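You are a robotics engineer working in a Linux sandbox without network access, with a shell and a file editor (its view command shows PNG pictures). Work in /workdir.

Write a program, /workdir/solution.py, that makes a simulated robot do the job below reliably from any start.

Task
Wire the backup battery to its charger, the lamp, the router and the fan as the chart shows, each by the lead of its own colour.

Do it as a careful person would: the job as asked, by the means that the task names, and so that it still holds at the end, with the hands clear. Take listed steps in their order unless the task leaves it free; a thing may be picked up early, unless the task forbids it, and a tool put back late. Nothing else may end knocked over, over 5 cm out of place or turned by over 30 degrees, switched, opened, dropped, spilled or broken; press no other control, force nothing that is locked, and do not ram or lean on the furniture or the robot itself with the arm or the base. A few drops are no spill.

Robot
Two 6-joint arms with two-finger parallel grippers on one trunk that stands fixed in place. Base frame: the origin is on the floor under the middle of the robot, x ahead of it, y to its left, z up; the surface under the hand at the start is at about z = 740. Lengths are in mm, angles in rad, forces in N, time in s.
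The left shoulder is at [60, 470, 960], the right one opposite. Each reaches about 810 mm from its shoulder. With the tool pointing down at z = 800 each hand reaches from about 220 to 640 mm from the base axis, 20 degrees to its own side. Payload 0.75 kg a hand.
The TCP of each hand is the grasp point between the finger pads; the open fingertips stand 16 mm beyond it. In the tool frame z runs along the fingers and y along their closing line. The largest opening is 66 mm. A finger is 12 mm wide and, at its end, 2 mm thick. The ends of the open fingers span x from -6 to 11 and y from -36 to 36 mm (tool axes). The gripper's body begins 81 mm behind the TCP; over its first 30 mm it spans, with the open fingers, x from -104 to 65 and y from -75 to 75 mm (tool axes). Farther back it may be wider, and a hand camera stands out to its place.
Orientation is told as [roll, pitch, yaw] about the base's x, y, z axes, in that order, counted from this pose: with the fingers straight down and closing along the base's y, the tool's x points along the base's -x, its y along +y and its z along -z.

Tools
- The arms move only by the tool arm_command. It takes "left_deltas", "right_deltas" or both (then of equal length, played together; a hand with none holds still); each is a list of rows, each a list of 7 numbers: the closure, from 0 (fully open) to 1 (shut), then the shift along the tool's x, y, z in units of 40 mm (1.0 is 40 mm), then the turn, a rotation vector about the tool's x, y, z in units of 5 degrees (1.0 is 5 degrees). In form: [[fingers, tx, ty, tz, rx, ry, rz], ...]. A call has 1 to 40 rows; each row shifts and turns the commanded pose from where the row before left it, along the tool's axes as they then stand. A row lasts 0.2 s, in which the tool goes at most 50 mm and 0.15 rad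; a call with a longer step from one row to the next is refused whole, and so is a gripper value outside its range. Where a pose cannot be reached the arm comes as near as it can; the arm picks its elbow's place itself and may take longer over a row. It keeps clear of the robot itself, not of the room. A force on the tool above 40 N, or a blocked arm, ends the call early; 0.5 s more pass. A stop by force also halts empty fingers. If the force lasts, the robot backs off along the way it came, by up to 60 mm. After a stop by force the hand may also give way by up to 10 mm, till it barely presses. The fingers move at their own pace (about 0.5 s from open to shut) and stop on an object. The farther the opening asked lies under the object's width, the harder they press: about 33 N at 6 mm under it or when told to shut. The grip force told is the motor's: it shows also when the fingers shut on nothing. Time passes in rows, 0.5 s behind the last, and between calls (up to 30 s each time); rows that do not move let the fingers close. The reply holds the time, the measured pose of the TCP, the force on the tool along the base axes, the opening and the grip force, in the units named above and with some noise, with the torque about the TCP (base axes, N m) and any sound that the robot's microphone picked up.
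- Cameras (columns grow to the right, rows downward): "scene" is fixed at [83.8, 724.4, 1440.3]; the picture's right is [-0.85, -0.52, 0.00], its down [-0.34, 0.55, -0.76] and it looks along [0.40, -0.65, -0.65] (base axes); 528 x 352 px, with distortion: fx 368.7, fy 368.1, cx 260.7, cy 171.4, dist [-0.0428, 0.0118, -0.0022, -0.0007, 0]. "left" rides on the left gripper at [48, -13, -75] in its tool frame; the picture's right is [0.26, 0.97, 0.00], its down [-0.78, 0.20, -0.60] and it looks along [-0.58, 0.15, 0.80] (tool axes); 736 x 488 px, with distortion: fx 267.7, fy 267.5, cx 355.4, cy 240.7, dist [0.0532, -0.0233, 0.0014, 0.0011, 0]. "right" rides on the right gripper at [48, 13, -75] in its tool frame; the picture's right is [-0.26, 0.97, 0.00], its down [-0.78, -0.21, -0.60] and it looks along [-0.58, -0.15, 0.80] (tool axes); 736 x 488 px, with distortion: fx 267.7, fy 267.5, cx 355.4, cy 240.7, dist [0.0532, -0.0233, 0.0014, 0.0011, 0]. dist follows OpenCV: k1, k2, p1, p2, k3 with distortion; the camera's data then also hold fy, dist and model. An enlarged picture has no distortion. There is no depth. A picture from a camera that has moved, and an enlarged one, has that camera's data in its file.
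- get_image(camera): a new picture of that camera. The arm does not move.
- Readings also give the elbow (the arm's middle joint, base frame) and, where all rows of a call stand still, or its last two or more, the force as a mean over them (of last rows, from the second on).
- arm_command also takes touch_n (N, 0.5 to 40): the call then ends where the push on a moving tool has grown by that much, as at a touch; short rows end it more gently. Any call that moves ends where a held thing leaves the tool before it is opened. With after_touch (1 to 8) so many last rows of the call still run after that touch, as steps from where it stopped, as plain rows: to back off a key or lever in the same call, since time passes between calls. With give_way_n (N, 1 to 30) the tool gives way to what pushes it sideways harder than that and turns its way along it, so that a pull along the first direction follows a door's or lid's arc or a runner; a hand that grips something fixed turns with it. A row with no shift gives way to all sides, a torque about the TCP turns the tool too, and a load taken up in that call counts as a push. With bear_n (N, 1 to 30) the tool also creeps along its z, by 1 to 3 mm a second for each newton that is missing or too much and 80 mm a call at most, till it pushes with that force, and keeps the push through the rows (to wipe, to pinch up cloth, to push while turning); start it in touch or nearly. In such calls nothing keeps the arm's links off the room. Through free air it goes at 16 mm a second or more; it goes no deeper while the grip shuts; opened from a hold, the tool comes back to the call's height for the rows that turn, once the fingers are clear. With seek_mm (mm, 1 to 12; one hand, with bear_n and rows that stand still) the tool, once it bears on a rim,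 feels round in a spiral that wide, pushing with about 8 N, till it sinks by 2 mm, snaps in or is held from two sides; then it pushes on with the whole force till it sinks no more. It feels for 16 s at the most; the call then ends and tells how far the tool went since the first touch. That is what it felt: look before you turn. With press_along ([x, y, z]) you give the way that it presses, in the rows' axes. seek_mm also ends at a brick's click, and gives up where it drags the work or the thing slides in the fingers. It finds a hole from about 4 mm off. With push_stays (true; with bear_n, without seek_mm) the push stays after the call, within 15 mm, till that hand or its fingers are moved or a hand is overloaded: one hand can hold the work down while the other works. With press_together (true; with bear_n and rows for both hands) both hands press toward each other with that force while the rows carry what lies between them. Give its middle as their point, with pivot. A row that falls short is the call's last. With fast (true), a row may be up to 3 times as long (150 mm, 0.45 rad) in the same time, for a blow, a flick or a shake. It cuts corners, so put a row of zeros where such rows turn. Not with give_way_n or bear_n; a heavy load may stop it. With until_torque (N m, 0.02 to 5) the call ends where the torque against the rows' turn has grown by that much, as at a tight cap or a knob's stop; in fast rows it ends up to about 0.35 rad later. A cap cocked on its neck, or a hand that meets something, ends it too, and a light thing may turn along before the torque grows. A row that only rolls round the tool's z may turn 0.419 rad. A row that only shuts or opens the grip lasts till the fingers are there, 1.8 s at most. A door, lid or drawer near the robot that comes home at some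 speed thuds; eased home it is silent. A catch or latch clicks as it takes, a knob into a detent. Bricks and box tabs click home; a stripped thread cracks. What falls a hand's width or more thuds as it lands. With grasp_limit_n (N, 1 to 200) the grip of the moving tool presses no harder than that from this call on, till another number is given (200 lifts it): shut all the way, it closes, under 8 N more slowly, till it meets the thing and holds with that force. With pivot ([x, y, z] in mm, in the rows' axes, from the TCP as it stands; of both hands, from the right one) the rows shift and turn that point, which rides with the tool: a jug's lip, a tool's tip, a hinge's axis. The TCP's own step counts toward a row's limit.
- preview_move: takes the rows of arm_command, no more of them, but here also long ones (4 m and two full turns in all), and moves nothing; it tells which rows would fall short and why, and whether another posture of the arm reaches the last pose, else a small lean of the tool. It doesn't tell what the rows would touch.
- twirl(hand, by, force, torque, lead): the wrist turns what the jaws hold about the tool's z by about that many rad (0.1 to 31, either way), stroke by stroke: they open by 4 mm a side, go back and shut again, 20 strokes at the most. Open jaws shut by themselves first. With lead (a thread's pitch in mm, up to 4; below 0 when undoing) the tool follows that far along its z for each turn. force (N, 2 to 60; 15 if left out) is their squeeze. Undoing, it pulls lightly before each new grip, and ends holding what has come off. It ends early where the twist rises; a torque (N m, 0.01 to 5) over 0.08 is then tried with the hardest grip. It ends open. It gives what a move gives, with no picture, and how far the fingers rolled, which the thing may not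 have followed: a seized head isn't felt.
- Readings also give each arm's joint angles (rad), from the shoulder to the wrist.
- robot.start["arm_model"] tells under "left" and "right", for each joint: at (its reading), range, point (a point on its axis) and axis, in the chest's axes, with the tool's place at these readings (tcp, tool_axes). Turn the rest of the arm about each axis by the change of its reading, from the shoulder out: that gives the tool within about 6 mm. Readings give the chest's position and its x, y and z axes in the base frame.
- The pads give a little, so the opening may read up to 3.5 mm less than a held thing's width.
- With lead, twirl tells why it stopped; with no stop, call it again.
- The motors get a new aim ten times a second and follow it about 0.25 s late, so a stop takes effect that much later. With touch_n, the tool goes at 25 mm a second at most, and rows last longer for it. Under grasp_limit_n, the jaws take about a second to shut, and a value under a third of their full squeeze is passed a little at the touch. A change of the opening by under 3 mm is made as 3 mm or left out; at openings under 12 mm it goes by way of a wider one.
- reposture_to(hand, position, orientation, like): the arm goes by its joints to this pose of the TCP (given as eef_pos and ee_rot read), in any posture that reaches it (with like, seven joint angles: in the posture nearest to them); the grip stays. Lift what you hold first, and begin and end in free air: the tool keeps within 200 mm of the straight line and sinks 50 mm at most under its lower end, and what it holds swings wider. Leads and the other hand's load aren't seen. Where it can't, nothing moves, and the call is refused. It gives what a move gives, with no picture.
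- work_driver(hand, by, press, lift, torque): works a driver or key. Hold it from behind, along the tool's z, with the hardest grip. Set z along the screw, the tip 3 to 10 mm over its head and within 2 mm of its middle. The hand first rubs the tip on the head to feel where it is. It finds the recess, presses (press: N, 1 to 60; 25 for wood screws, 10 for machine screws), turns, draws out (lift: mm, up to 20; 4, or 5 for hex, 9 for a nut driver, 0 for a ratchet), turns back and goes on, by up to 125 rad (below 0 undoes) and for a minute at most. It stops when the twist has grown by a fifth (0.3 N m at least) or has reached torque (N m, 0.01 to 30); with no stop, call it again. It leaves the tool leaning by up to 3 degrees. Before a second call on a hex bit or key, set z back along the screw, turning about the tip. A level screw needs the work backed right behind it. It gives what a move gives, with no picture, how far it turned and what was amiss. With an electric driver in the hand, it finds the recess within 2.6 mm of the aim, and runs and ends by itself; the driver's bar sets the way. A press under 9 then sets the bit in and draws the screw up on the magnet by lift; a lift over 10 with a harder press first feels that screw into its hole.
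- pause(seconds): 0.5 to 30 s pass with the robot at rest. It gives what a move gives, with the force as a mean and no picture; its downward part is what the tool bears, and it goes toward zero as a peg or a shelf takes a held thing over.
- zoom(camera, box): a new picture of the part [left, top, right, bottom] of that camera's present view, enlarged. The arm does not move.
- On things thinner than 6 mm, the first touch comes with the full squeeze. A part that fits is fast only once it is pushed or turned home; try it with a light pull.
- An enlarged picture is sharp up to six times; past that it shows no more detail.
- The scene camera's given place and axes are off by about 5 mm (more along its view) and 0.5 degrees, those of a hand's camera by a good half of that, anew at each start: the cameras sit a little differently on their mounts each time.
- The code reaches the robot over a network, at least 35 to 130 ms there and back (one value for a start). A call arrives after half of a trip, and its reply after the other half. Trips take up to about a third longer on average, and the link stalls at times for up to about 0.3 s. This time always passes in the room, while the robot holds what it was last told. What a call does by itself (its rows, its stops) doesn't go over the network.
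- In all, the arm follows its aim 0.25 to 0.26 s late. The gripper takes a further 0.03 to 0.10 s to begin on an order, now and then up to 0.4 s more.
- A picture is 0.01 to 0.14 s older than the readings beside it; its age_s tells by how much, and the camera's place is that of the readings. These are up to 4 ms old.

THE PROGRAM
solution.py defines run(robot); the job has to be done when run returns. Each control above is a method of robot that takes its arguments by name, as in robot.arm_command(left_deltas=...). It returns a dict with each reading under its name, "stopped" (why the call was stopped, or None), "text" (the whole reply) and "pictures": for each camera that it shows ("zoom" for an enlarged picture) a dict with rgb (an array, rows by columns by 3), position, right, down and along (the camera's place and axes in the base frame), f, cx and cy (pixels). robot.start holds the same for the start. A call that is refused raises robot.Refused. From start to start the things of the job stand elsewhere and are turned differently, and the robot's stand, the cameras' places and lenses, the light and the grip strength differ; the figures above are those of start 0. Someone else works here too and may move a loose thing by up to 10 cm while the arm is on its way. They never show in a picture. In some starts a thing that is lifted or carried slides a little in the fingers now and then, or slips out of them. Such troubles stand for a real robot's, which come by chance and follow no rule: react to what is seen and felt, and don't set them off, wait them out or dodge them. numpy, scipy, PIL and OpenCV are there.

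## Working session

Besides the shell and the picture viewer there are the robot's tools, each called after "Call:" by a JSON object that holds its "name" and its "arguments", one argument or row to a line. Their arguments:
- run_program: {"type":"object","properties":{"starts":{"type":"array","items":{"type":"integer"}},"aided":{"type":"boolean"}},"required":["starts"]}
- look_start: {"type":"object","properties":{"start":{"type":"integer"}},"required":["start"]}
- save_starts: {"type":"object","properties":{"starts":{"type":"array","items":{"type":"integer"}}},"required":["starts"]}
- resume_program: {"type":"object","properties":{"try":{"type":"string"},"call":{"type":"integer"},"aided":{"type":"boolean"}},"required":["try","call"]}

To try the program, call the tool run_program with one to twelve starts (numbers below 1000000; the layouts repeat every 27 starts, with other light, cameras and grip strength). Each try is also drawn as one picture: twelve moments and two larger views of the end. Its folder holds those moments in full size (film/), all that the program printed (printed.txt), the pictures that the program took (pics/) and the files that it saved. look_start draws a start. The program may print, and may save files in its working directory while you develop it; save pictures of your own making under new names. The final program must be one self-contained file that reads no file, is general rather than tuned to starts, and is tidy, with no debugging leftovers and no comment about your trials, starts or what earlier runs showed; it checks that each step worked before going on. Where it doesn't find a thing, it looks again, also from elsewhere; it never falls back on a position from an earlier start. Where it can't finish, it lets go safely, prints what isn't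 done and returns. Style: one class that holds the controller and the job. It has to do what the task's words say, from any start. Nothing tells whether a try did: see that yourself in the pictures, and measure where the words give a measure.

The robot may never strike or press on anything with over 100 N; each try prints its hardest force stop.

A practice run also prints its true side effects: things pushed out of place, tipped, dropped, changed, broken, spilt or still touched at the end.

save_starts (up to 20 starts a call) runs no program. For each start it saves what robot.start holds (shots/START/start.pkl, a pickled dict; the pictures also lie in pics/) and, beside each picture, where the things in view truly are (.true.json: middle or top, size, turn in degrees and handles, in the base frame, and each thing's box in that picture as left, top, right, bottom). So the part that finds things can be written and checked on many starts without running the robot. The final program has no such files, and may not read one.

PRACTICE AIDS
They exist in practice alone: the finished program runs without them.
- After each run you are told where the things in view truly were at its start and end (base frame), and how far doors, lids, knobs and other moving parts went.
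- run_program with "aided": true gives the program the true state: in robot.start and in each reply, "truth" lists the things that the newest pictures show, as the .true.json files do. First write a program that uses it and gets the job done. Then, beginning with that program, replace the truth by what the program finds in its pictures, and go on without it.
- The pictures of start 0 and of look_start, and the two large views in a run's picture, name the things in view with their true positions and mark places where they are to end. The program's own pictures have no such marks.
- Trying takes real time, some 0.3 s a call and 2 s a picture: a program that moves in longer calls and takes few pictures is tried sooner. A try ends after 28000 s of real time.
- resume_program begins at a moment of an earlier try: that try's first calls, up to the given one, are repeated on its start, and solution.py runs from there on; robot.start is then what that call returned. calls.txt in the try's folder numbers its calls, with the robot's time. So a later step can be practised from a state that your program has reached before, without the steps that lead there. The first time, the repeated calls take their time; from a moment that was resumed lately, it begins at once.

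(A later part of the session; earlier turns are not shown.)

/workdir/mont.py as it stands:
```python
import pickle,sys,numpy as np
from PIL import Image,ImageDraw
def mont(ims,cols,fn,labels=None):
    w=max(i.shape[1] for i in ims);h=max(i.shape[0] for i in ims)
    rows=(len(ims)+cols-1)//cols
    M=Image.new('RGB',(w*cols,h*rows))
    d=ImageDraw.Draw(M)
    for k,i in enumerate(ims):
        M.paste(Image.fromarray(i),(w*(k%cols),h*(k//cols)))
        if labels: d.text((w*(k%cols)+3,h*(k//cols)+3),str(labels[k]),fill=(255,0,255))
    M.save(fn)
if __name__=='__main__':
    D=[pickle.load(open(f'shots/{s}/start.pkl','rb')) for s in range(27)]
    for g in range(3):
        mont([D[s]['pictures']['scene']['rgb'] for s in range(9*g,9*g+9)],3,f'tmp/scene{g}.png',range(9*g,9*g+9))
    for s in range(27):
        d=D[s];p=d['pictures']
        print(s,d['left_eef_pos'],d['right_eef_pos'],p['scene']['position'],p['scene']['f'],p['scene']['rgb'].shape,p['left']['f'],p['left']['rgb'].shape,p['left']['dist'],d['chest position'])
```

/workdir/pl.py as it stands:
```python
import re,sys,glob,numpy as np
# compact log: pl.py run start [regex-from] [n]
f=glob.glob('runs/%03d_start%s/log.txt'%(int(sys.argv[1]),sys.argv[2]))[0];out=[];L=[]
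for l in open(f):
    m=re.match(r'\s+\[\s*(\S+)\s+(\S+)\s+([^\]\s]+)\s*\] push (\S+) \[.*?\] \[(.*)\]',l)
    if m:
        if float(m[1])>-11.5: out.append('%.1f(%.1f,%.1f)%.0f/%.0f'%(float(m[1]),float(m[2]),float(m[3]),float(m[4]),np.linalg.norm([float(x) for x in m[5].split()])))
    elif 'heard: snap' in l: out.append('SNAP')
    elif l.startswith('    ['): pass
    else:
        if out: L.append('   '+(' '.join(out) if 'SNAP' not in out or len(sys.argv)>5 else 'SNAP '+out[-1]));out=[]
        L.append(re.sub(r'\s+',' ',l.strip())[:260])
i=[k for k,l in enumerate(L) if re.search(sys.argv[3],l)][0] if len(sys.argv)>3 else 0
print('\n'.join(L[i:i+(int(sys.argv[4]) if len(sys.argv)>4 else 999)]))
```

Call:
{"name": "run_program", "arguments": {
  "starts": [13,14,15,18,19,20]
}}

```text
start 13: the program ran to its end; ended at 811 s after 540 calls; force stops 0; side effects: none; picture: runs/022_start13/film.png
truly, at the start (base frame, mm): red lead middle [292.0, 230.0, 743.0]; red plug middle [397.0, 392.0, 746.0], turned -86.0 degrees; red plug middle [418.0, 83.0, 747.0], turned -86.0 degrees; yellow lead middle [365.0, 141.0, 743.0]; yellow plug middle [374.0, 267.0, 746.0], turned -53.0 degrees; yellow plug middle [488.0, 115.0, 746.0], turned -53.0 degrees; white lead middle [413.0, -268.0, 744.0]; white plug middle [503.0, -359.0, 746.0], turned -89.0 degrees; white plug middle [489.0, -169.0, 746.0], turned -87.0 degrees; blue lead middle [302.0, -179.0, 741.0]; blue plug middle [477.0, -260.0, 746.0], turned -63.0 degrees; blue plug middle [330.0, 11.0, 746.0], turned -62.0 degrees
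truly, at the end (base frame, mm): red lead middle [394.0, 197.0, 757.0]; red plug middle [499.0, 345.0, 782.0], turned -84.0 degrees; red plug middle [530.0, 75.0, 782.0], turned -84.0 degrees; yellow lead middle [434.0, 128.0, 754.0]; yellow plug middle [515.0, 206.0, 782.0], turned -84.0 degrees; yellow plug middle [507.0, 111.0, 747.0], turned -37.0 degrees; white lead middle [471.0, -129.0, 765.0]; white plug middle [562.0, -213.0, 781.0], turned -83.0 degrees; white plug middle [541.0, -28.0, 781.0], turned -84.0 degrees; blue lead middle [441.0, -223.0, 755.0]; blue plug middle [578.0, -350.0, 782.0], turned -83.0 degrees; blue plug middle [547.0, -80.0, 782.0], turned -84.0 degrees
The red lead: the fingers did not close on the plug alone.
>> refused it found no way there; nothing moved [ 0.95  0.58  1.94  1.67 -0.23 -0.75] [ 0.77  0.53  1.92  0.95
The red lead: the plug is not where it was seen.
The yellow lead: its plug lies where no hand can take it.
The yellow lead: its plug lies where no hand can take it.
The yellow lead: its plug lies where no hand can take it.
The yellow lead: its plug lies where no hand can take it.
The yellow lead: its plug lies where no hand can take it.
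The yellow lead: its plug lies where no hand can take it.
The yellow lead: its plug lies where no hand can take it.
The yellow lead: its plug lies where no hand can take it.
The yellow lead: its plug lies where no hand can take it.
The yellow lead: its plug lies where no hand can take it.
The yellow lead: its plug lies where no hand can take it.
The yellow lead: its plug lies where no hand can take it.
Not plugged in: battery LAMP.

start 14: the program ran to its end; ended at 717 s after 479 calls; force stops 0; side effects: none; picture: runs/022_start14/film.png
truly, at the start (base frame, mm): red lead middle [347.0, 218.0, 743.0]; red plug middle [471.0, 362.0, 746.0], turned -92.0 degrees; red plug middle [451.0, 58.0, 746.0], turned -94.0 degrees; yellow lead middle [348.0, 224.0, 744.0]; yellow plug middle [451.0, 288.0, 746.0], turned -108.0 degrees; yellow plug middle [405.0, 106.0, 746.0], turned -112.0 degrees; white lead middle [306.0, -191.0, 743.0]; white plug middle [360.0, -304.0, 746.0], turned -106.0 degrees; white plug middle [411.0, -121.0, 746.0], turned -106.0 degrees; blue lead middle [287.0, -152.0, 743.0]; blue plug middle [452.0, -275.0, 746.0], turned -75.0 degrees; blue plug middle [372.0, 24.0, 746.0], turned -75.0 degrees
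truly, at the end (base frame, mm): red lead middle [405.0, 203.0, 756.0]; red plug middle [501.0, 352.0, 782.0], turned -90.0 degrees; red plug middle [502.0, 80.0, 782.0], turned -89.0 degrees; yellow lead middle [422.0, 125.0, 763.0]; yellow plug middle [501.0, 213.0, 782.0], turned -90.0 degrees; yellow plug middle [503.0, 28.0, 782.0], turned -90.0 degrees; white lead middle [424.0, -120.0, 760.0]; white plug middle [504.0, -209.0, 781.0], turned -91.0 degrees; white plug middle [503.0, -24.0, 782.0], turned -90.0 degrees; blue lead middle [393.0, -131.0, 753.0]; blue plug middle [500.0, -320.0, 747.0], turned -154.0 degrees; blue plug middle [503.0, -76.0, 782.0], turned -90.0 degrees
The blue lead: its plug lies where no hand can take it.
The blue lead: its plug lies where no hand can take it.
The blue lead: its plug lies where no hand can take it.
The blue lead: its plug lies where no hand can take it.
The blue lead: its plug lies where no hand can take it.
The blue lead: its plug lies where no hand can take it.
The blue lead: its plug lies where no hand can take it.
The blue lead: its plug lies where no hand can take it.
The blue lead: its plug lies where no hand can take it.
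The blue lead: its plug lies where no hand can take it.
The blue lead: its plug lies where no hand can take it.
The blue lead: its plug lies where no hand can take it.
Not plugged in: fan.

start 15: the program ran to its end; ended at 646 s after 429 calls; force stops 0; side effects: none; picture: runs/022_start15/film.png
truly, at the start (base frame, mm): red lead middle [300.0, 181.0, 743.0]; red plug middle [445.0, 335.0, 746.0], turned -85.0 degrees; red plug middle [394.0, 34.0, 746.0], turned -87.0 degrees; yellow lead middle [280.0, 79.0, 743.0]; yellow plug middle [351.0, 181.0, 746.0], turned -85.0 degrees; yellow plug middle [373.0, -8.0, 746.0], turned -86.0 degrees; white lead middle [341.0, -241.0, 743.0]; white plug middle [413.0, -345.0, 746.0], turned -97.0 degrees; white plug middle [432.0, -157.0, 746.0], turned -99.0 degrees; blue lead middle [331.0, -274.0, 742.0]; blue plug middle [448.0, -120.0, 746.0], turned -90.0 degrees
truly, at the end (base frame, mm): red lead middle [371.0, 181.0, 756.0]; red plug middle [493.0, 316.0, 782.0], turned -91.0 degrees; red plug middle [489.0, 44.0, 782.0], turned -90.0 degrees; yellow lead middle [408.0, 87.0, 767.0]; yellow plug middle [491.0, 176.0, 782.0], turned -91.0 degrees; yellow plug middle [488.0, -8.0, 782.0], turned -91.0 degrees; white lead middle [404.0, -152.0, 768.0]; white plug middle [484.0, -246.0, 781.0], turned -91.0 degrees; white plug middle [487.0, -60.0, 782.0], turned -91.0 degrees; blue lead middle [364.0, -250.0, 755.0]; blue plug middle [482.0, -384.0, 782.0], turned -91.0 degrees; blue plug middle [486.0, -112.0, 782.0], turned -91.0 degrees
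All four leads are plugged in.

start 18: the program ran to its end; ended at 666 s after 439 calls; force stops 0; side effects: none; picture: runs/022_start18/film.png
truly, at the start (base frame, mm): red lead middle [292.0, 203.0, 742.0]; red plug middle [387.0, 371.0, 746.0], turned -83.0 degrees; red plug middle [427.0, 64.0, 746.0], turned -83.0 degrees; yellow lead middle [386.0, 267.0, 743.0]; yellow plug middle [503.0, 314.0, 746.0], turned -117.0 degrees; yellow plug middle [416.0, 145.0, 746.0], turned -117.0 degrees; white lead middle [345.0, -245.0, 743.0]; white plug middle [448.0, -317.0, 746.0], turned -76.0 degrees; white plug middle [403.0, -133.0, 746.0], turned -76.0 degrees; blue lead middle [268.0, -147.0, 742.0]; blue plug middle [323.0, -332.0, 746.0], turned -110.0 degrees; blue plug middle [430.0, -41.0, 746.0], turned -110.0 degrees
truly, at the end (base frame, mm): red lead middle [413.0, 222.0, 752.0]; red plug middle [540.0, 353.0, 781.0], turned -93.0 degrees; red plug middle [524.0, 82.0, 782.0], turned -93.0 degrees; yellow lead middle [446.0, 132.0, 767.0]; yellow plug middle [532.0, 213.0, 782.0], turned -93.0 degrees; yellow plug middle [520.0, 30.0, 781.0], turned -94.0 degrees; white lead middle [430.0, -107.0, 770.0]; white plug middle [506.0, -208.0, 782.0], turned -94.0 degrees; white plug middle [517.0, -22.0, 782.0], turned -93.0 degrees; blue lead middle [385.0, -204.0, 755.0]; blue plug middle [497.0, -346.0, 781.0], turned -93.0 degrees; blue plug middle [514.0, -74.0, 782.0], turned -93.0 degrees
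All four leads are plugged in.

start 19: the program ran to its end; ended at 670 s after 418 calls; force stops 0; side effects: none; picture: runs/022_start19/film.png
truly, at the start (base frame, mm): red lead middle [304.0, 164.0, 742.0]; red plug middle [447.0, 292.0, 746.0], turned -103.0 degrees; red plug middle [391.0, -12.0, 746.0], turned -105.0 degrees; yellow lead middle [322.0, 170.0, 744.0]; yellow plug middle [351.0, 293.0, 747.0], turned -61.0 degrees; yellow plug middle [439.0, 128.0, 746.0], turned -61.0 degrees; white lead middle [360.0, -190.0, 745.0]; white plug middle [411.0, -301.0, 747.0], turned -107.0 degrees; white plug middle [469.0, -136.0, 746.0], turned -112.0 degrees; blue lead middle [368.0, -240.0, 742.0]; blue plug middle [494.0, -388.0, 746.0], turned -86.0 degrees; blue plug middle [473.0, -79.0, 746.0], turned -85.0 degrees
truly, at the end (base frame, mm): red lead middle [396.0, 212.0, 754.0]; red plug middle [504.0, 362.0, 782.0], turned -86.0 degrees; red plug middle [522.0, 90.0, 781.0], turned -86.0 degrees; yellow lead middle [438.0, 127.0, 767.0]; yellow plug middle [513.0, 222.0, 782.0], turned -85.0 degrees; yellow plug middle [525.0, 38.0, 782.0], turned -86.0 degrees; white lead middle [452.0, -111.0, 769.0]; white plug middle [541.0, -199.0, 782.0], turned -86.0 degrees; white plug middle [527.0, -13.0, 782.0], turned -87.0 degrees; blue lead middle [419.0, -205.0, 754.0]; blue plug middle [549.0, -337.0, 782.0], turned -86.0 degrees; blue plug middle [532.0, -65.0, 782.0], turned -86.0 degrees
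All four leads are plugged in.

start 20: the program ran to its end; ended at 711 s after 451 calls; force stops 0; side effects: none; picture: runs/022_start20/film.png
truly, at the start (base frame, mm): red lead middle [272.0, 326.0, 743.0]; red plug middle [354.0, 501.0, 746.0], turned -78.0 degrees; red plug middle [416.0, 198.0, 747.0], turned -79.0 degrees; yellow lead middle [367.0, 228.0, 743.0]; yellow plug middle [460.0, 312.0, 746.0], turned -97.0 degrees; yellow plug middle [438.0, 124.0, 746.0], turned -97.0 degrees; white lead middle [345.0, -105.0, 744.0]; white plug middle [446.0, -174.0, 746.0], turned -74.0 degrees; white plug middle [408.0, -6.0, 747.0], turned -85.0 degrees; blue lead middle [341.0, -77.0, 743.0]; blue plug middle [432.0, -252.0, 746.0], turned -106.0 degrees; blue plug middle [480.0, 53.0, 746.0], turned -98.0 degrees
truly, at the end (base frame, mm): red lead middle [375.0, 315.0, 756.0]; red plug middle [476.0, 467.0, 782.0], turned -83.0 degrees; red plug middle [509.0, 197.0, 782.0], turned -83.0 degrees; yellow lead middle [423.0, 228.0, 765.0]; yellow plug middle [493.0, 328.0, 782.0], turned -83.0 degrees; yellow plug middle [515.0, 145.0, 782.0], turned -83.0 degrees; white lead middle [452.0, -12.0, 764.0]; white plug middle [543.0, -91.0, 781.0], turned -83.0 degrees; white plug middle [521.0, 94.0, 782.0], turned -83.0 degrees; blue lead middle [441.0, -51.0, 753.0]; blue plug middle [560.0, -228.0, 782.0], turned -83.0 degrees; blue plug middle [513.0, 65.0, 747.0], turned -125.0 degrees
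The blue lead: its plug lies where no hand can take it.
The blue lead: its plug lies where no hand can take it.
The blue lead: its plug lies where no hand can take it.
The blue lead: its plug lies where no hand can take it.
The blue lead: its plug lies where no hand can take it.
The blue lead: its plug lies where no hand can take it.
The blue lead: its plug lies where no hand can take it.
The blue lead: its plug lies where no hand can take it.
The blue lead: its plug lies where no hand can take it.
The blue lead: its plug lies where no hand can take it.
The blue lead: its plug lies where no hand can take it.
The blue lead: its plug lies where no hand can take it.
Not plugged in: battery FAN.
```

```bash
cd /workdir && for s in 13 14 20; do echo "--- $s"; python pl.py 022 $s '^(==|The|[0-9])' | uniq | head -40; done; ls runs/022_start13/ov | tail -50 | head -20; ls runs/022_start13/film
```

```text
--- 13
25 [557.02 -4.33 781.89 0.11] [-0. -0.26 0.43 -1.09 -0.96 -1.41] [-0. -0. -0. -5.4 -0.02 7.04]
51 [555.77 -2.04 781.7 0.11] [ 1.28 0.27 -0.01 -3.58 -1.4 0.3 ] [ 0. -0.01 0. -1.99 -3.03 3.72]
== 0 red left t 73.9 [416.21 395.53 745.34] [ 1. 0.07 -0. ] 0.65 1.7 [ 0.38 0.14 2.56 1.04 -0.31 -0.65]
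hover [414.32 392.54 745.17] moved [-1.9 -2.87 -0.18] 0.98
down [ 3.19 1.16 -0.63 -1.79]
cross 0 [ 1.9 -1.06 -1.79]
grip 11.6 32.7
held [-9.44 -1.44 21.86] change [-2.97 -1.44 1.27] [ 1. 0.01 -0.01] 0.97
entry 0.2 0.1 [ 0.57 0.29 2.31 1.64 -0.45 -1.14]
held [-9.51 -1.44 21.95] change [ 0.11 0. -0.02] [ 1. -0. 0.] 0.91
ring [-0.55 -0.9 -1.35] 0.79 0.56
   SNAP -0.8(-0.1,-0.2)12/29
== 2 red left t 142.4 [435.7 84.29 745.81] [1. 0.07 0. ] 0.55 0.7 [ 1.01 0.63 1.57 2.44 -0.79 -1.6 ]
hover [434.41 83.15 746.74] moved [-1.29 -1.04 1.44] 0.93
down [ 2.27 1.22 -0.11 -0.27 -0.41]
cross [-45. 33.] 60 [ 0.15 -1.73 -0.22]
grip 2.5 32.1
The red lead: the fingers did not close on the plug alone.
>> refused it found no way there; nothing moved [ 0.95 0.58 1.94 1.67 -0.23 -0.75] [ 0.77 0.53 1.92 0.95 0.21 -0.06]
== 2 red left t 198.5 [519.68 114.68 746.13] [ 0.99 0.1 -0. ] 0.35 2.2 [ 0.77 0.76 1.25 -0.34 0.92 1.05]
hover [473.5 107.1 747.18] moved [-16.58 -2.94 1.08] 0.62
The red lead: the plug is not where it was seen.
== 2 red left t 217.9 [496.13 112.23 745.77] [ 0.98 0.22 -0.02] 0.55 0.8 [ 0.89 0.71 1.41 2.48 -0.87 -1.63]
hover [495.26 110.75 746.45] moved [-0.86 -1.45 1.04] 0.97
down [ 3.12 -0.35 -0.87]
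cross [ 6. 33.] 5 [ 1.65 -2.33 0.26]
grip 11.3 32.2
held [-9. -1.52 21.31] change [-3.2 -1.52 -0.5 ] [ 1. 0.01 -0.03] 0.89
entry 0.5 -0.2 [ 0.91 0.68 1.52 2.4 -0.59 -1.52]
held [-9.01 -1.52 21.27] change [-0.02 0.01 0.04] [1. 0. 0.] 0.93
ring [ 0.46 0.15 -0.14] 1.0 0.61
   SNAP -1.0(-0.4,1.0)19/34
== 1 yellow left t 305.0 [388.5 279.83 746.06] [ 0.5 0.87 -0.02] 0.55 2.1 [ 0.85 0.47 1.89 -0.6 1.07 2.27]
hover [389.28 278.34 746.59] moved [ 0.78 -1.5 0.41] 0.93
down [ 2.32 -0.12 -0.78]
cross [-87. -63.] 0 [-0.17 -0.21 -0.78]
grip 11.4 32.3
held [-12.28 -1.38 21.16] change [-0.49 -1.38 1.33] [ 1. 0.02 -0.02] 0.98
entry 1.7 0.6 [ 0.92 0.74 1.51 -0.84 1.22 1.27]
held [-12.24 -1.34 21.09] change [-0.07 0.04 0.04] [1. 0. 0.] 0.85
--- 14
27 [521.48 -5.51 781.53 -0.01] [ 0. -0.06 0.51 -2.68 0.22 -0.93] [ 0. -0.01 -0. -1.77 1.54 3.25]
49 [514.59 0.56 781.69 0. ] [-0.85 -0.04 -0.16 2.19 1.28 -1.05] [ 0. -0.01 0. -4.32 -0.26 4.34]
== 2 red left t 76.4 [463.45 54.72 746.01] [ 1. -0.07 -0.01] 0.55 0.6 [ 0.97 0.7 1.44 -0.64 0.75 1.32]
hover [463.41 55.4 745.58] moved [-0.04 0.66 -0.79] 0.99
down [ 0.67 -0.13 -0.19 0. ]
cross 0 [-0.27 -1.05 0. ]
grip 11.5 33.3
held [-11.05 0.29 21.8 ] change [-1.2 0.29 0.15] [ 1. 0.01 -0.01] 0.96
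entry 0.2 -0.1 [ 0.96 0.61 1.63 -0.73 0.61 1.53]
held [-11.05 0.31 21.84] change [ 0.03 0.01 -0.04] [ 1. -0. 0.] 0.96
ring [ 1.18 1.01 -0.99] 1.0 0.64
   SNAP -2.1(0.1,0.7)9/28
== 0 red left t 137.6 [482.74 361.09 746.19] [ 1. -0.03 -0.01] 0.35 2.1 [ 0.31 0.31 2.09 -0.23 0.42 0.47]
hover [482.09 361.19 746.43] moved [-0.65 0.15 0.08] 1.0
down [2.2 1.47 0.57 0.84 0.66]
cross 0 [ 2.97 -0.87 0.66]
grip 11.5 33.1
held [-9.63 0.3 17.15] change [-3.93 0.3 -0.43] [ 1. 0.01 -0.02] 0.88
entry 1.3 0.1 [ 0.43 0.28 2.17 -0.57 0.45 0.9 ]
held [-9.54 0.31 17.12] change [-0.09 0.01 -0.01] [ 1. 0. -0.] 0.92
ring [-0.92 1.59 0.44] 1.0 0.32
   SNAP -0.7(-0.2,0.1)10/25
== 3 yellow left t 199.8 [415.46 99.14 746.22] [ 0.94 -0.35 -0.01] 0.45 0.9 [ 0.92 0.49 1.8 -0.48 0.51 0.94]
hover [415.2 99.7 746.04] moved [-0.26 0.56 -0.2 ] 0.98
down [ 2.76 0.41 0.14 -0.06]
cross 0 [-0.06 -1.65 -0.06]
grip 11.5 33.0
held [-10.68 0.32 20.13] change [-2.02 0.32 -0.72] [ 1. 0.01 -0.01] 0.97
entry 0.9 -0.3 [ 0.94 0.67 1.51 -0.43 0.5 1.34]
held [-10.45 0.22 19.83] change [-0.34 -0.09 0.17] [ 1. -0. -0.] 0.97
ring [ 0.59 0.74 -0.55] 1.0 0.6
   SNAP -1.2(0.4,0.3)12/36
== 1 yellow left t 262.1 [454.05 273.57 745.84] [ 0.86 0.51 -0.01] 0.55 1.8 [ 0.74 0.43 1.95 -0.81 0.76 1.88]
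hover [453.52 272.74 746.05] moved [-0.55 -0.8 0.13] 0.97
down [ 1.99 0.84 0.07 -0.16 -0.04]
cross [-88. -70.] 0 [ 1.52 -0.96 -0.04]
grip 11.8 32.9
held [-11.12 0.54 22.34] change [-0.85 0.54 -0.27] [ 1. 0.01 -0.01] 0.95
entry 1.6 0.6 [ 0.94 0.65 1.68 -0.9 1.13 1.29]
held [-11.03 0.56 22.25] change [-0.13 0.03 0.02] [ 1. 0. -0.] 0.93
--- 20
13 [525.42 131.14 782.35 0.14] [ 0. -0.25 -0.24 3.37 -0.43 1.68] [-0. 0. 0. -0.95 -0.35 -1.2 ]
45 [530.9 127.63 782.15 0.13] [ 0.03 0.21 -0.07 -2.08 1.86 -0.72] [-0. -0.01 0. -0.62 -2.86 3.23]
== 2 red left t 82.1 [428.14 206.85 746.9 ] [ 0.98 0.2 -0.01] 0.55 0.3 [ 0.87 0.41 1.98 -0.86 0.65 1.75]
hover [427.08 206.25 746.71] moved [-1.05 -0.6 0.15] 0.98
down [ 1.09 -0.81]
cross 0 [-0.41 1.17 -0.81]
grip 11.7 33.2
held [-12.48 -0.19 22.19] change [ 0.22 -0.19 0.56] [ 1. -0. -0.02] 0.98
entry 0.0 0.0 [ 0.83 0.46 1.92 -0.89 0.6 1.67]
held [-12.49 -0.13 22.16] change [-0. 0.05 0.04] [1. 0. 0.] 0.95
ring [ 1.06 0.6 -0.75] 1.0 0.81
   SNAP -0.9(0.1,0.3)7/21
== 0 red left t 141.9 [363.46 509.82 745.4 ] [ 0.96 0.28 -0. ] 0.65 2.4 [-0. 0.01 2.79 0.55 -0.33 -0.3 ]
hover [361.75 509.65 746.23] moved [-1.71 -0.2 0.89] 0.95
down [ 3.12 1.33 0.08 -1.84]
cross 0 [ 0.34 0.43 -1.84]
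grip 11.3 33.0
held [-11.01 -0.21 22.59] change [-1.28 -0.21 1.64] [ 1. 0. -0.02] 0.93
entry 0.3 0.2 [ 0.25 0.17 2.57 1.13 -0.42 -0.9 ]
held [-11.48 -0.05 23.06] change [ 0.66 0.16 -0.07] [ 1. -0.01 0.03] 0.73
ring [ 0.01 0.75 -0.88] 0.88 0.51
   SNAP 0.1(0.1,-0.1)9/23
== 3 yellow left t 211.0 [450.77 127.41 747.03] [ 0.99 -0.11 -0.01] 0.55 0.3 [ 0.89 0.52 1.79 2.38 -0.56 -1.76]
hover [448.87 127.28 747.13] moved [-1.91 -0.23 0.14] 0.98
down [ 1.74 0.41 -1.52]
cross 0 [ 0.02 -0.14 -1.52]
grip 11.3 33.2
held [-12.45 -0.15 20.88] change [-0.48 -0.15 1.67] [ 1. 0. -0.01] 0.98
entry 0.1 0.0 [ 0.89 0.57 1.71 2.37 -0.7 -1.57]
held [-12.5 -0.11 20.99] change [ 0.1 0.05 -0.07] [ 1. -0. 0.] 0.98
ring [ 0.17 0.29 -0.71] 0.93 0.69
   SNAP -0.1(0.3,0.9)12/28
== 1 yellow left t 282.8 [470.4 317.4 747.61] [ 1. -0.02 -0. ] 0.65 2.6 [ 0.51 0.28 2.28 1.53 -0.29 -1.12]
hover [468.95 317.44 746.87] moved [-1.45 0.02 -0.53] 0.91
down [ 2.12 0.66 -1.54]
cross 0 [-0.52 0.24 -1.54]
grip 11.7 33.6
held [-13.98 -0.07 24.96] change [ 2.52 -0.07 1.55] [ 1. -0. 0.01] 0.78
entry 1.2 0.6 [ 0.81 0.49 2.07 2.04 -0.99 -1.57]
held [-13.07 -0.41 23.58] change [-1.55 -0.34 0.57] [ 1. 0. -0.01] 0.82
077_hover_r_607.jpg
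078_measure_r_621.jpg
079_measure_r_625.jpg
080_sight_socket_r_628.jpg
081_seat_r_660.jpg
082_plug_in_r_663.jpg
083_plug_in_r_666.jpg
084_plug_in_r_668.jpg
085_plug_in_r_671.jpg
086_plug_in_l_679.jpg
087_plug_in_l_682.jpg
088_plug_in_l_684.jpg
089_search_l_692.jpg
090_search_l_694.jpg
091_search_l_697.jpg
092_search_l_699.jpg
093_search_l_701.jpg
094_search_l_704.jpg
095_search_l_706.jpg
096_search_l_708.jpg
00_0s.png
01_39s.png
02_64s.png
03_101s.png
04_147s.png
05_208s.png
06_260s.png
07_360s.png
08_497s.png
09_647s.png
10_718s.png
11_811s.png
```

View /workdir/runs/022_start13/film.png

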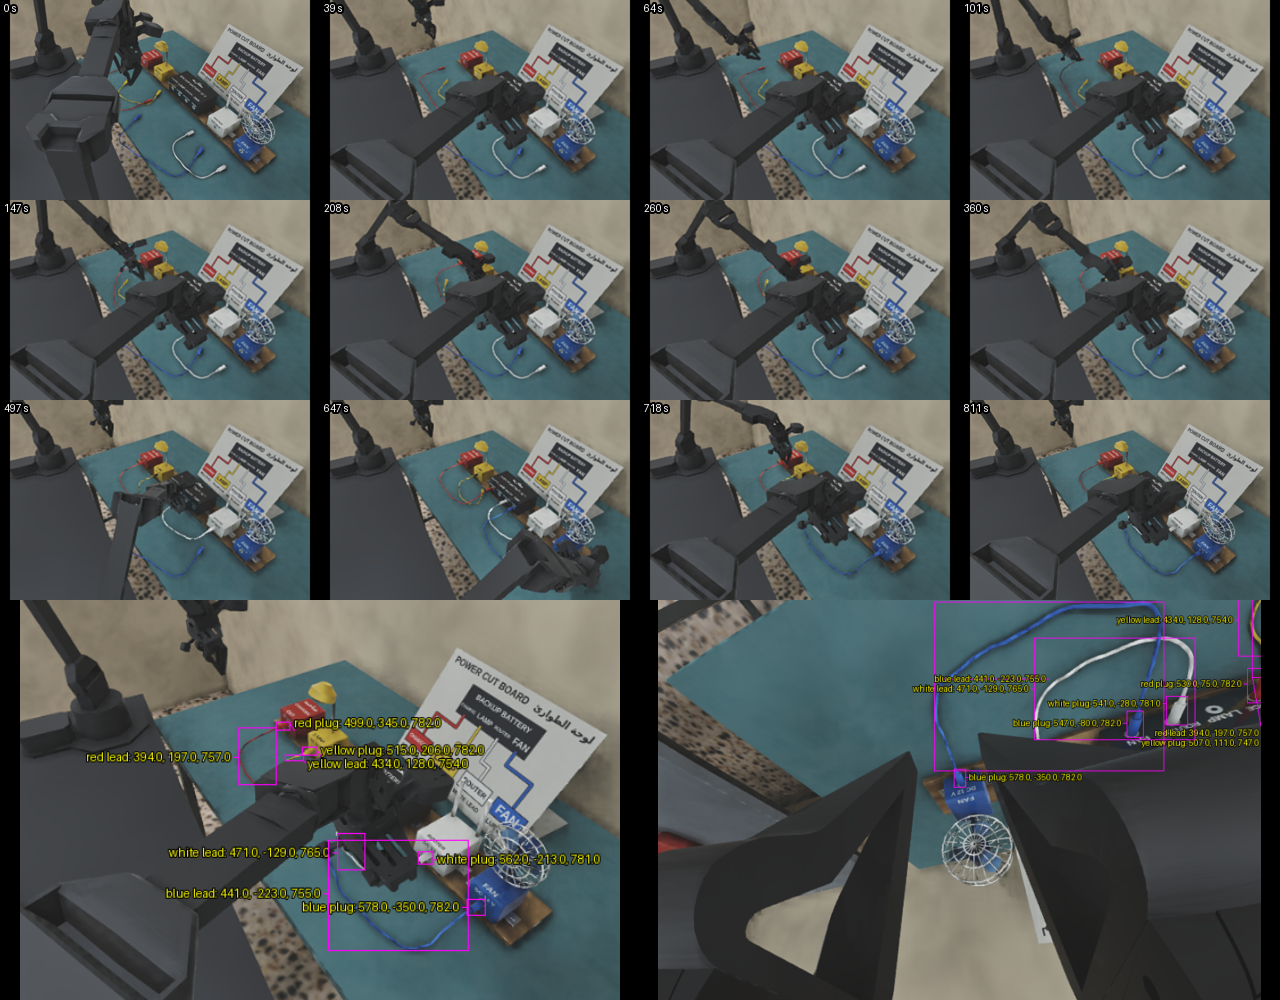

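```bash
cd /workdir && cat ov.py; cat pl.py; for s in 13 14 20; do echo "--- $s"; grep -E '^(==|The)' runs/022_start$s/log.txt | uniq | cut -c1-170; ls runs/022_start$s/ov | grep search | tr '\n' ' '; done
```

```text
import sys,glob,re
from mont import *
run=sorted(glob.glob('runs/%03d_start%s'%(int(sys.argv[1].split('_')[0]),sys.argv[1].split('_')[1] if '_' in sys.argv[1] else '*')))[0]
F=sorted(glob.glob(run+'/ov/*.jpg'));s=sys.argv[2]
if re.match(r'^[-\d:]+$',s) and ':' in s: F=eval('F['+s+']')
elif re.match(r'^[-\d,]+$',s): F=[F[int(i)] for i in s.split(',')]
else: F=[f for f in F if re.search(s,f.split('/')[-1])]
cols=int(sys.argv[3]) if len(sys.argv)>3 else 3;W=min(736,1500//cols)
mont([np.array(Image.open(f).resize((W,W*2//3),Image.LANCZOS)) for f in F],cols,'tmp/a.png',[f.split('/')[-1][:-4] for f in F]);print(len(F))
import re,sys,glob,numpy as np
# compact log: pl.py run start [regex-from] [n]
f=glob.glob('runs/%03d_start%s/log.txt'%(int(sys.argv[1]),sys.argv[2]))[0];out=[];L=[]
for l in open(f):
    m=re.match(r'\s+\[\s*(\S+)\s+(\S+)\s+([^\]\s]+)\s*\] push (\S+) \[.*?\] \[(.*)\]',l)
    if m:
        if float(m[1])>-11.5: out.append('%.1f(%.1f,%.1f)%.0f/%.0f'%(float(m[1]),float(m[2]),float(m[3]),float(m[4]),np.linalg.norm([float(x) for x in m[5].split()])))
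    elif 'heard: snap' in l: out.append('SNAP')
    elif l.startswith('    ['): pass
    else:
        if out: L.append('   '+(' '.join(out) if 'SNAP' not in out or len(sys.argv)>5 else 'SNAP '+out[-1]));out=[]
        L.append(re.sub(r'\s+',' ',l.strip())[:260])
i=[k for k,l in enumerate(L) if re.search(sys.argv[3],l)][0] if len(sys.argv)>3 else 0
print('\n'.join(L[i:i+(int(sys.argv[4]) if len(sys.argv)>4 else 999)]))
--- 13
== 0 red left t 73.9 [416.21 395.53 745.34] [ 1.    0.07 -0.  ] 0.65 1.7 [ 0.38  0.14  2.56  1.04 -0.31 -0.65]
== 2 red left t 142.4 [435.7   84.29 745.81] [1.   0.07 0.  ] 0.55 0.7 [ 1.01  0.63  1.57  2.44 -0.79 -1.6 ]
The red lead: the fingers did not close on the plug alone.
== 2 red left t 198.5 [519.68 114.68 746.13] [ 0.99  0.1  -0.  ] 0.35 2.2 [ 0.77  0.76  1.25 -0.34  0.92  1.05]
The red lead: the plug is not where it was seen.
== 2 red left t 217.9 [496.13 112.23 745.77] [ 0.98  0.22 -0.02] 0.55 0.8 [ 0.89  0.71  1.41  2.48 -0.87 -1.63]
== 1 yellow left t 305.0 [388.5  279.83 746.06] [ 0.5   0.87 -0.02] 0.55 2.1 [ 0.85  0.47  1.89 -0.6   1.07  2.27]
The yellow lead: its plug lies where no hand can take it.
== 6 white right t 405.6 [ 519.43 -360.18  746.42] [ 1.   -0.01 -0.01] 0.35 1.6 [ 0.29  0.4   1.93 -0.22  0.48  0.47]
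== 4 white right t 467.0 [ 500.8  -166.96  747.34] [ 0.56 -0.83 -0.  ] 0.45 2.6 [ 0.8   0.86  1.08 -0.45  1.32  1.91]
== 5 blue right t 534.1 [345.67  17.94 746.26] [ 0.88  0.47 -0.01] 0.55 0.7 [ 1.18  0.62  1.59 -0.65  0.59  1.18]
== 7 blue right t 602.3 [ 492.42 -254.71  746.36] [ 0.89  0.45 -0.01] 0.35 3.8 [ 0.46  0.42  1.9   0.01  0.47 -0.02]
The yellow lead: its plug lies where no hand can take it.
016_search_l_73.jpg 022_search_l_142.jpg 024_search_l_196.jpg 025_search_l_198.jpg 027_search_l_212.jpg 028_search_l_215.jpg 029_search_l_217.jpg 035_search_l_299.jpg 036_search_l_302.jpg 037_search_l_305.jpg 043_search_l_367.jpg 044_search_l_369.jpg 045_search_l_372.jpg 046_search_l_374.jpg 047_search_l_376.jpg 048_search_l_379.jpg 049_search_l_381.jpg 050_search_l_384.jpg 051_search_l_386.jpg 052_search_l_388.jpg 053_search_l_391.jpg 054_search_l_393.jpg 055_search_r_400.jpg 056_search_r_402.jpg 057_search_r_405.jpg 063_search_r_467.jpg 069_search_r_531.jpg 070_search_r_534.jpg 076_search_r_602.jpg 089_search_l_692.jpg 090_search_l_694.jpg 091_search_l_697.jpg 092_search_l_699.jpg 093_search_l_701.jpg 094_search_l_704.jpg 095_search_l_706.jpg 096_search_l_708.jpg 097_search_l_711.jpg 098_search_l_713.jpg 099_search_l_715.jpg 100_search_l_718.jpg 108_search_l_753.jpg 109_search_l_755.jpg 110_search_l_758.jpg 111_search_l_760.jpg 112_search_l_762.jpg 113_search_l_765.jpg 114_search_l_767.jpg 115_search_l_769.jpg 116_search_l_772.jpg 117_search_l_774.jpg 118_search_l_776.jpg 119_search_l_779.jpg --- 14
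== 2 red left t 76.4 [463.45  54.72 746.01] [ 1.   -0.07 -0.01] 0.55 0.6 [ 0.97  0.7   1.44 -0.64  0.75  1.32]
== 0 red left t 137.6 [482.74 361.09 746.19] [ 1.   -0.03 -0.01] 0.35 2.1 [ 0.31  0.31  2.09 -0.23  0.42  0.47]
== 3 yellow left t 199.8 [415.46  99.14 746.22] [ 0.94 -0.35 -0.01] 0.45 0.9 [ 0.92  0.49  1.8  -0.48  0.51  0.94]
== 1 yellow left t 262.1 [454.05 273.57 745.84] [ 0.86  0.51 -0.01] 0.55 1.8 [ 0.74  0.43  1.95 -0.81  0.76  1.88]
== 6 white right t 336.5 [ 371.33 -310.22  746.26] [ 0.96 -0.28 -0.01] 0.55 0.5 [ 0.8   0.18  2.4  -1.08  0.55  2.03]
== 4 white right t 411.9 [ 418.85 -125.35  746.48] [ 0.91 -0.4  -0.  ] 0.55 0.8 [ 1.02  0.62  1.58 -0.68  0.97  1.84]
== 5 blue right t 477.0 [387.17  27.85 745.96] [ 1.   -0.09 -0.01] 0.55 2.0 [ 1.19  0.89  1.08 -0.6   1.09  1.54]
The blue lead: its plug lies where no hand can take it.
016_search_l_76.jpg 022_search_l_137.jpg 028_search_l_199.jpg 034_search_l_262.jpg 040_search_r_336.jpg 046_search_r_411.jpg 052_search_r_474.jpg 053_search_r_477.jpg 059_search_r_543.jpg 060_search_r_545.jpg 061_search_r_548.jpg 062_search_r_550.jpg 063_search_r_553.jpg 064_search_r_556.jpg 065_search_r_558.jpg 066_search_r_560.jpg 067_search_r_563.jpg 068_search_r_565.jpg 069_search_r_568.jpg 070_search_r_571.jpg 078_search_r_601.jpg 079_search_r_604.jpg 080_search_r_607.jpg 081_search_r_609.jpg 082_search_r_611.jpg 083_search_r_614.jpg 084_search_r_616.jpg 085_search_r_619.jpg 086_search_r_622.jpg 087_search_r_624.jpg 088_search_r_626.jpg 089_search_r_629.jpg 097_search_r_660.jpg 098_search_r_663.jpg 099_search_r_665.jpg 100_search_r_668.jpg 101_search_r_670.jpg 102_search_r_673.jpg 103_search_r_675.jpg 104_search_r_677.jpg 105_search_r_680.jpg 106_search_r_682.jpg 107_search_r_685.jpg 108_search_r_688.jpg --- 20
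== 2 red left t 82.1 [428.14 206.85 746.9 ] [ 0.98  0.2  -0.01] 0.55 0.3 [ 0.87  0.41  1.98 -0.86  0.65  1.75]
== 0 red left t 141.9 [363.46 509.82 745.4 ] [ 0.96  0.28 -0.  ] 0.65 2.4 [-0.    0.01  2.79  0.55 -0.33 -0.3 ]
== 3 yellow left t 211.0 [450.77 127.41 747.03] [ 0.99 -0.11 -0.01] 0.55 0.3 [ 0.89  0.52  1.79  2.38 -0.56 -1.76]
== 1 yellow left t 282.8 [470.4  317.4  747.61] [ 1.   -0.02 -0.  ] 0.65 2.6 [ 0.51  0.28  2.28  1.53 -0.29 -1.12]
== 6 white right t 368.8 [ 460.04 -164.04  747.63] [ 0.96  0.28 -0.01] 0.45 0.8 [ 0.75  0.45  1.86 -0.46  0.46  0.84]
== 4 white left t 442.0 [419.1    2.72 747.  ] [ 1.    0.01 -0.01] 0.55 1.0 [ 1.11  0.8   1.25 -0.62  0.94  1.46]
== 7 blue right t 511.3 [ 442.85 -253.31  746.69] [ 0.51 -0.86 -0.01] 0.65 1.1 [ 0.83  0.64  1.61  2.48 -1.21 -0.93]
The blue lead: its plug lies where no hand can take it.
016_search_l_82.jpg 022_search_l_141.jpg 028_search_l_211.jpg 034_search_l_282.jpg 040_search_l_356.jpg 041_search_l_359.jpg 042_search_l_362.jpg 043_search_r_368.jpg 049_search_l_442.jpg 055_search_r_511.jpg 061_search_l_588.jpg 062_search_l_589.jpg 063_search_l_591.jpg 064_search_l_592.jpg 073_search_l_630.jpg 074_search_l_632.jpg 075_search_l_634.jpg 076_search_l_636.jpg 084_search_l_672.jpg 085_search_l_674.jpg 086_search_l_676.jpg 087_search_l_678.jpg 
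```

```bash
cd /workdir && python - <<'E'
from mont import *
import glob
F=[glob.glob('runs/022_start%d/ov/%03d_*'%(s,i))[0] for s,i in [(13,22),(13,23),(13,24),(13,37),(13,43),(14,53),(14,59),(20,55),(20,61)]]
mont([np.array(Image.open(f).resize((600,400),Image.LANCZOS)) for f in F],3,'tmp/a.png',[f[5:] for f in F])
E
```

```text
(no output)
```

View /workdir/tmp/a.png

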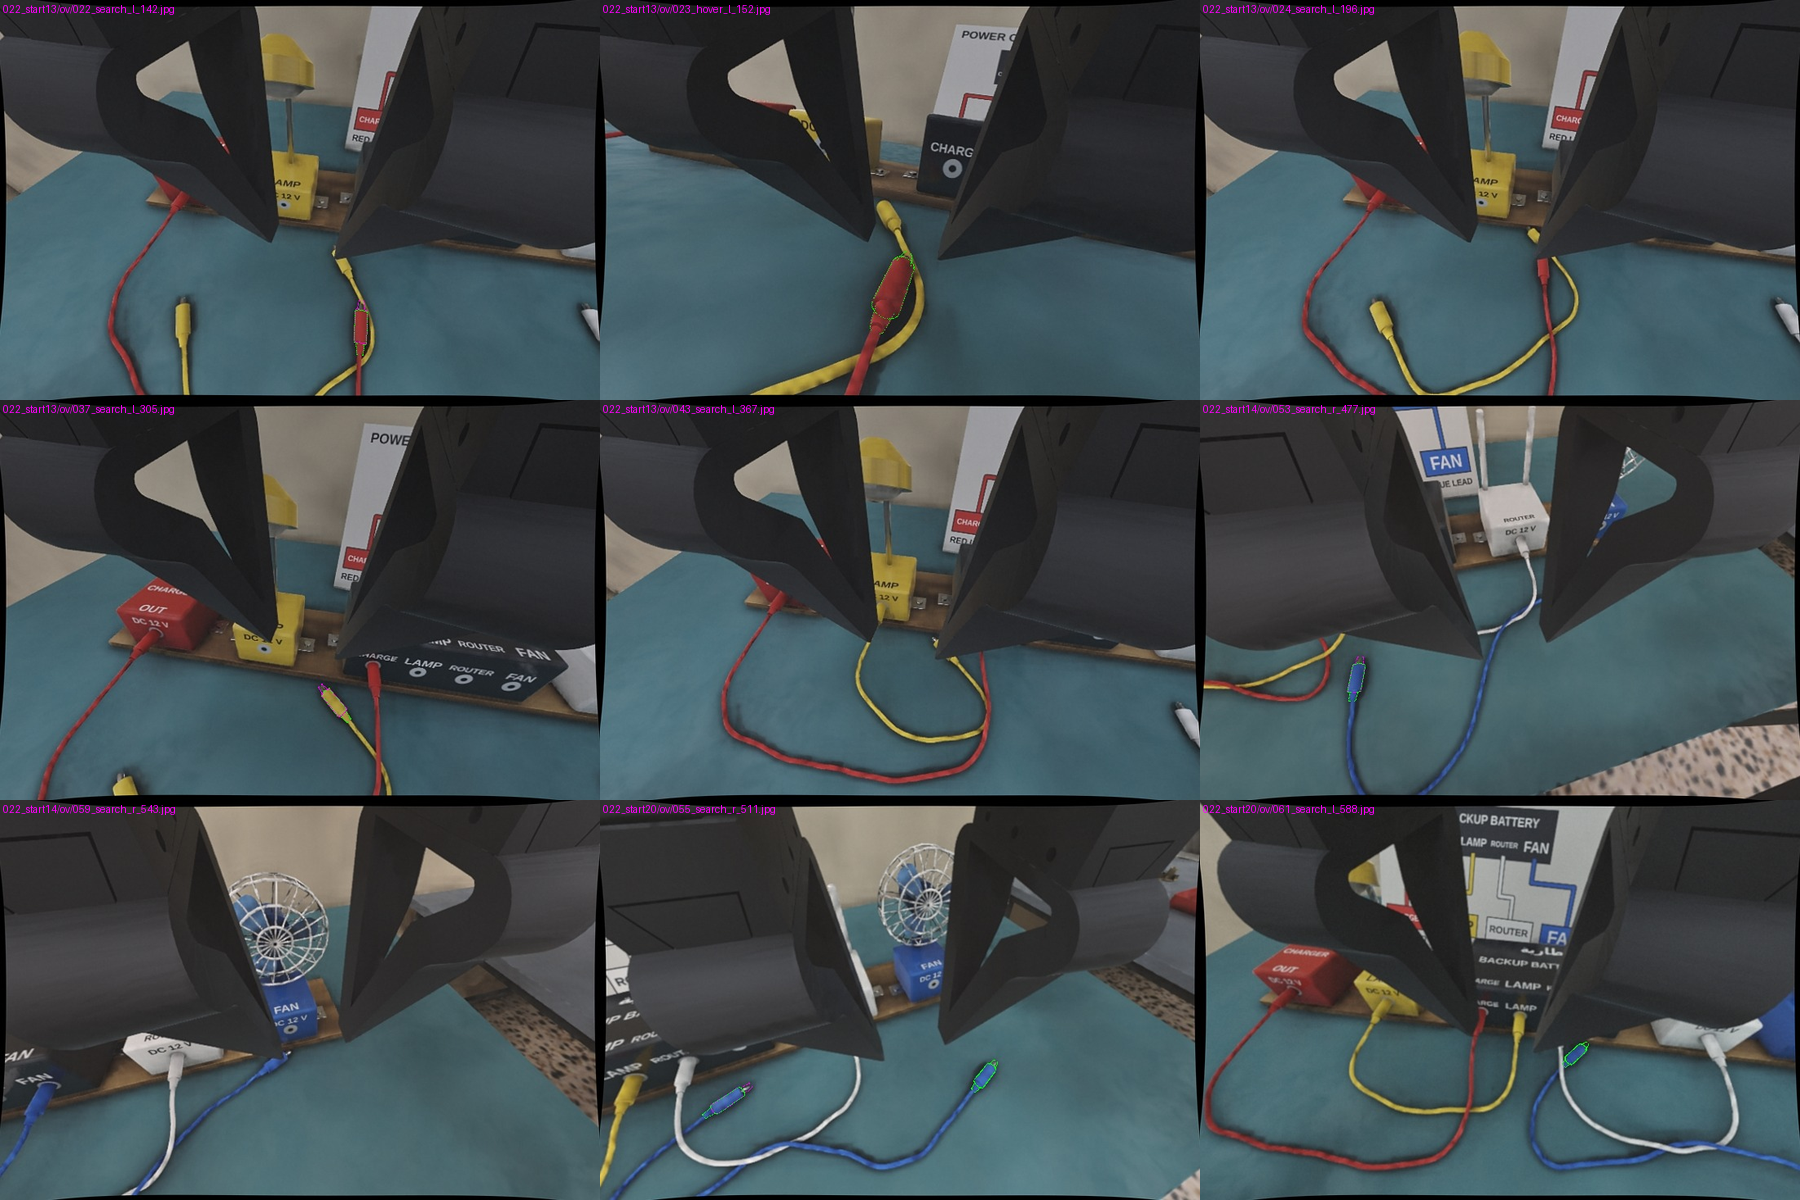

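```bash
cd /workdir && ls runs/022_start13 shots shots/13 shots/13/pics; head -c 900 shots/13/pics/*scene*.true.json; cat ds.py
```

```text
runs/022_start13:
calls.pkl
calls.txt
film
film.png
log.txt
ov
pics
printed.txt
solution.py
views.pkl

shots:
0
1
10
11
12
13
14
15
16
17
18
19
2
20
21
22
23
24
25
26
3
4
5
6
7
8
9

shots/13:
pics
start.pkl

shots/13/pics:
000_left.json
000_left.png
000_left.true.json
000_right.json
000_right.png
000_right.true.json
000_scene.json
000_scene.png
000_scene.true.json
{"time_s": 0.0, "things": [{"name": "red lead", "centre": [292.0, 230.0, 743.0], "corners": [[374.0, 391.0, 746.0], [269.0, 370.0, 742.0], [284.0, 90.0, 742.0], [395.0, 82.0, 747.0]], "top_z": 747.0, "box": [174, 123, 236, 194]}, {"name": "red plug", "centre": [397.0, 392.0, 746.0], "size": [13.0, 13.0, 50.0], "yaw": -86.0, "tilt": 90, "foot_top_z": [740.0, 753.0]}, {"name": "red plug", "centre": [418.0, 83.0, 747.0], "size": [13.0, 13.0, 50.0], "yaw": -86.0, "tilt": 88, "foot_top_z": [740.0, 754.0], "box": [235, 173, 252, 182]}, {"name": "yellow lead", "centre": [365.0, 141.0, 743.0], "corners": [[470.0, 101.0, 746.0], [355.0, 253.0, 746.0], [309.0, 206.0, 742.0], [407.0, 69.0, 742.0]], "top_z": 746.0, "box": [190, 148, 258, 184]}, {"name": "yellow plug", "centre": [374.0, 267.0, 746.0], "size": [13.0, 13.0, 50.0], "yaw": -53.0, "tilt": 90, "foot_top_z": [740.0, 753.0], "box": [199, 141import pickle,glob,sys
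exec(''.join(open(f'src/{n}.py').read() for n in('a_head','b_vision','c_body')))
from mont import mont
np.set_printoptions(precision=2,suppress=True,linewidth=220)
def views(pat,who):
    out=[]
    for f in sorted(glob.glob(f'runs/{pat}/views.pkl')):
        for i,v in enumerate(pickle.load(open(f,'rb'))):
            if v.who in who:
                v.rgb=cv2.imdecode(v.rgb,1).astype(np.float32);v.name=f.split('/')[1].replace('start','').lstrip('0')+':%d'%i;out.append(v)
    return out
```

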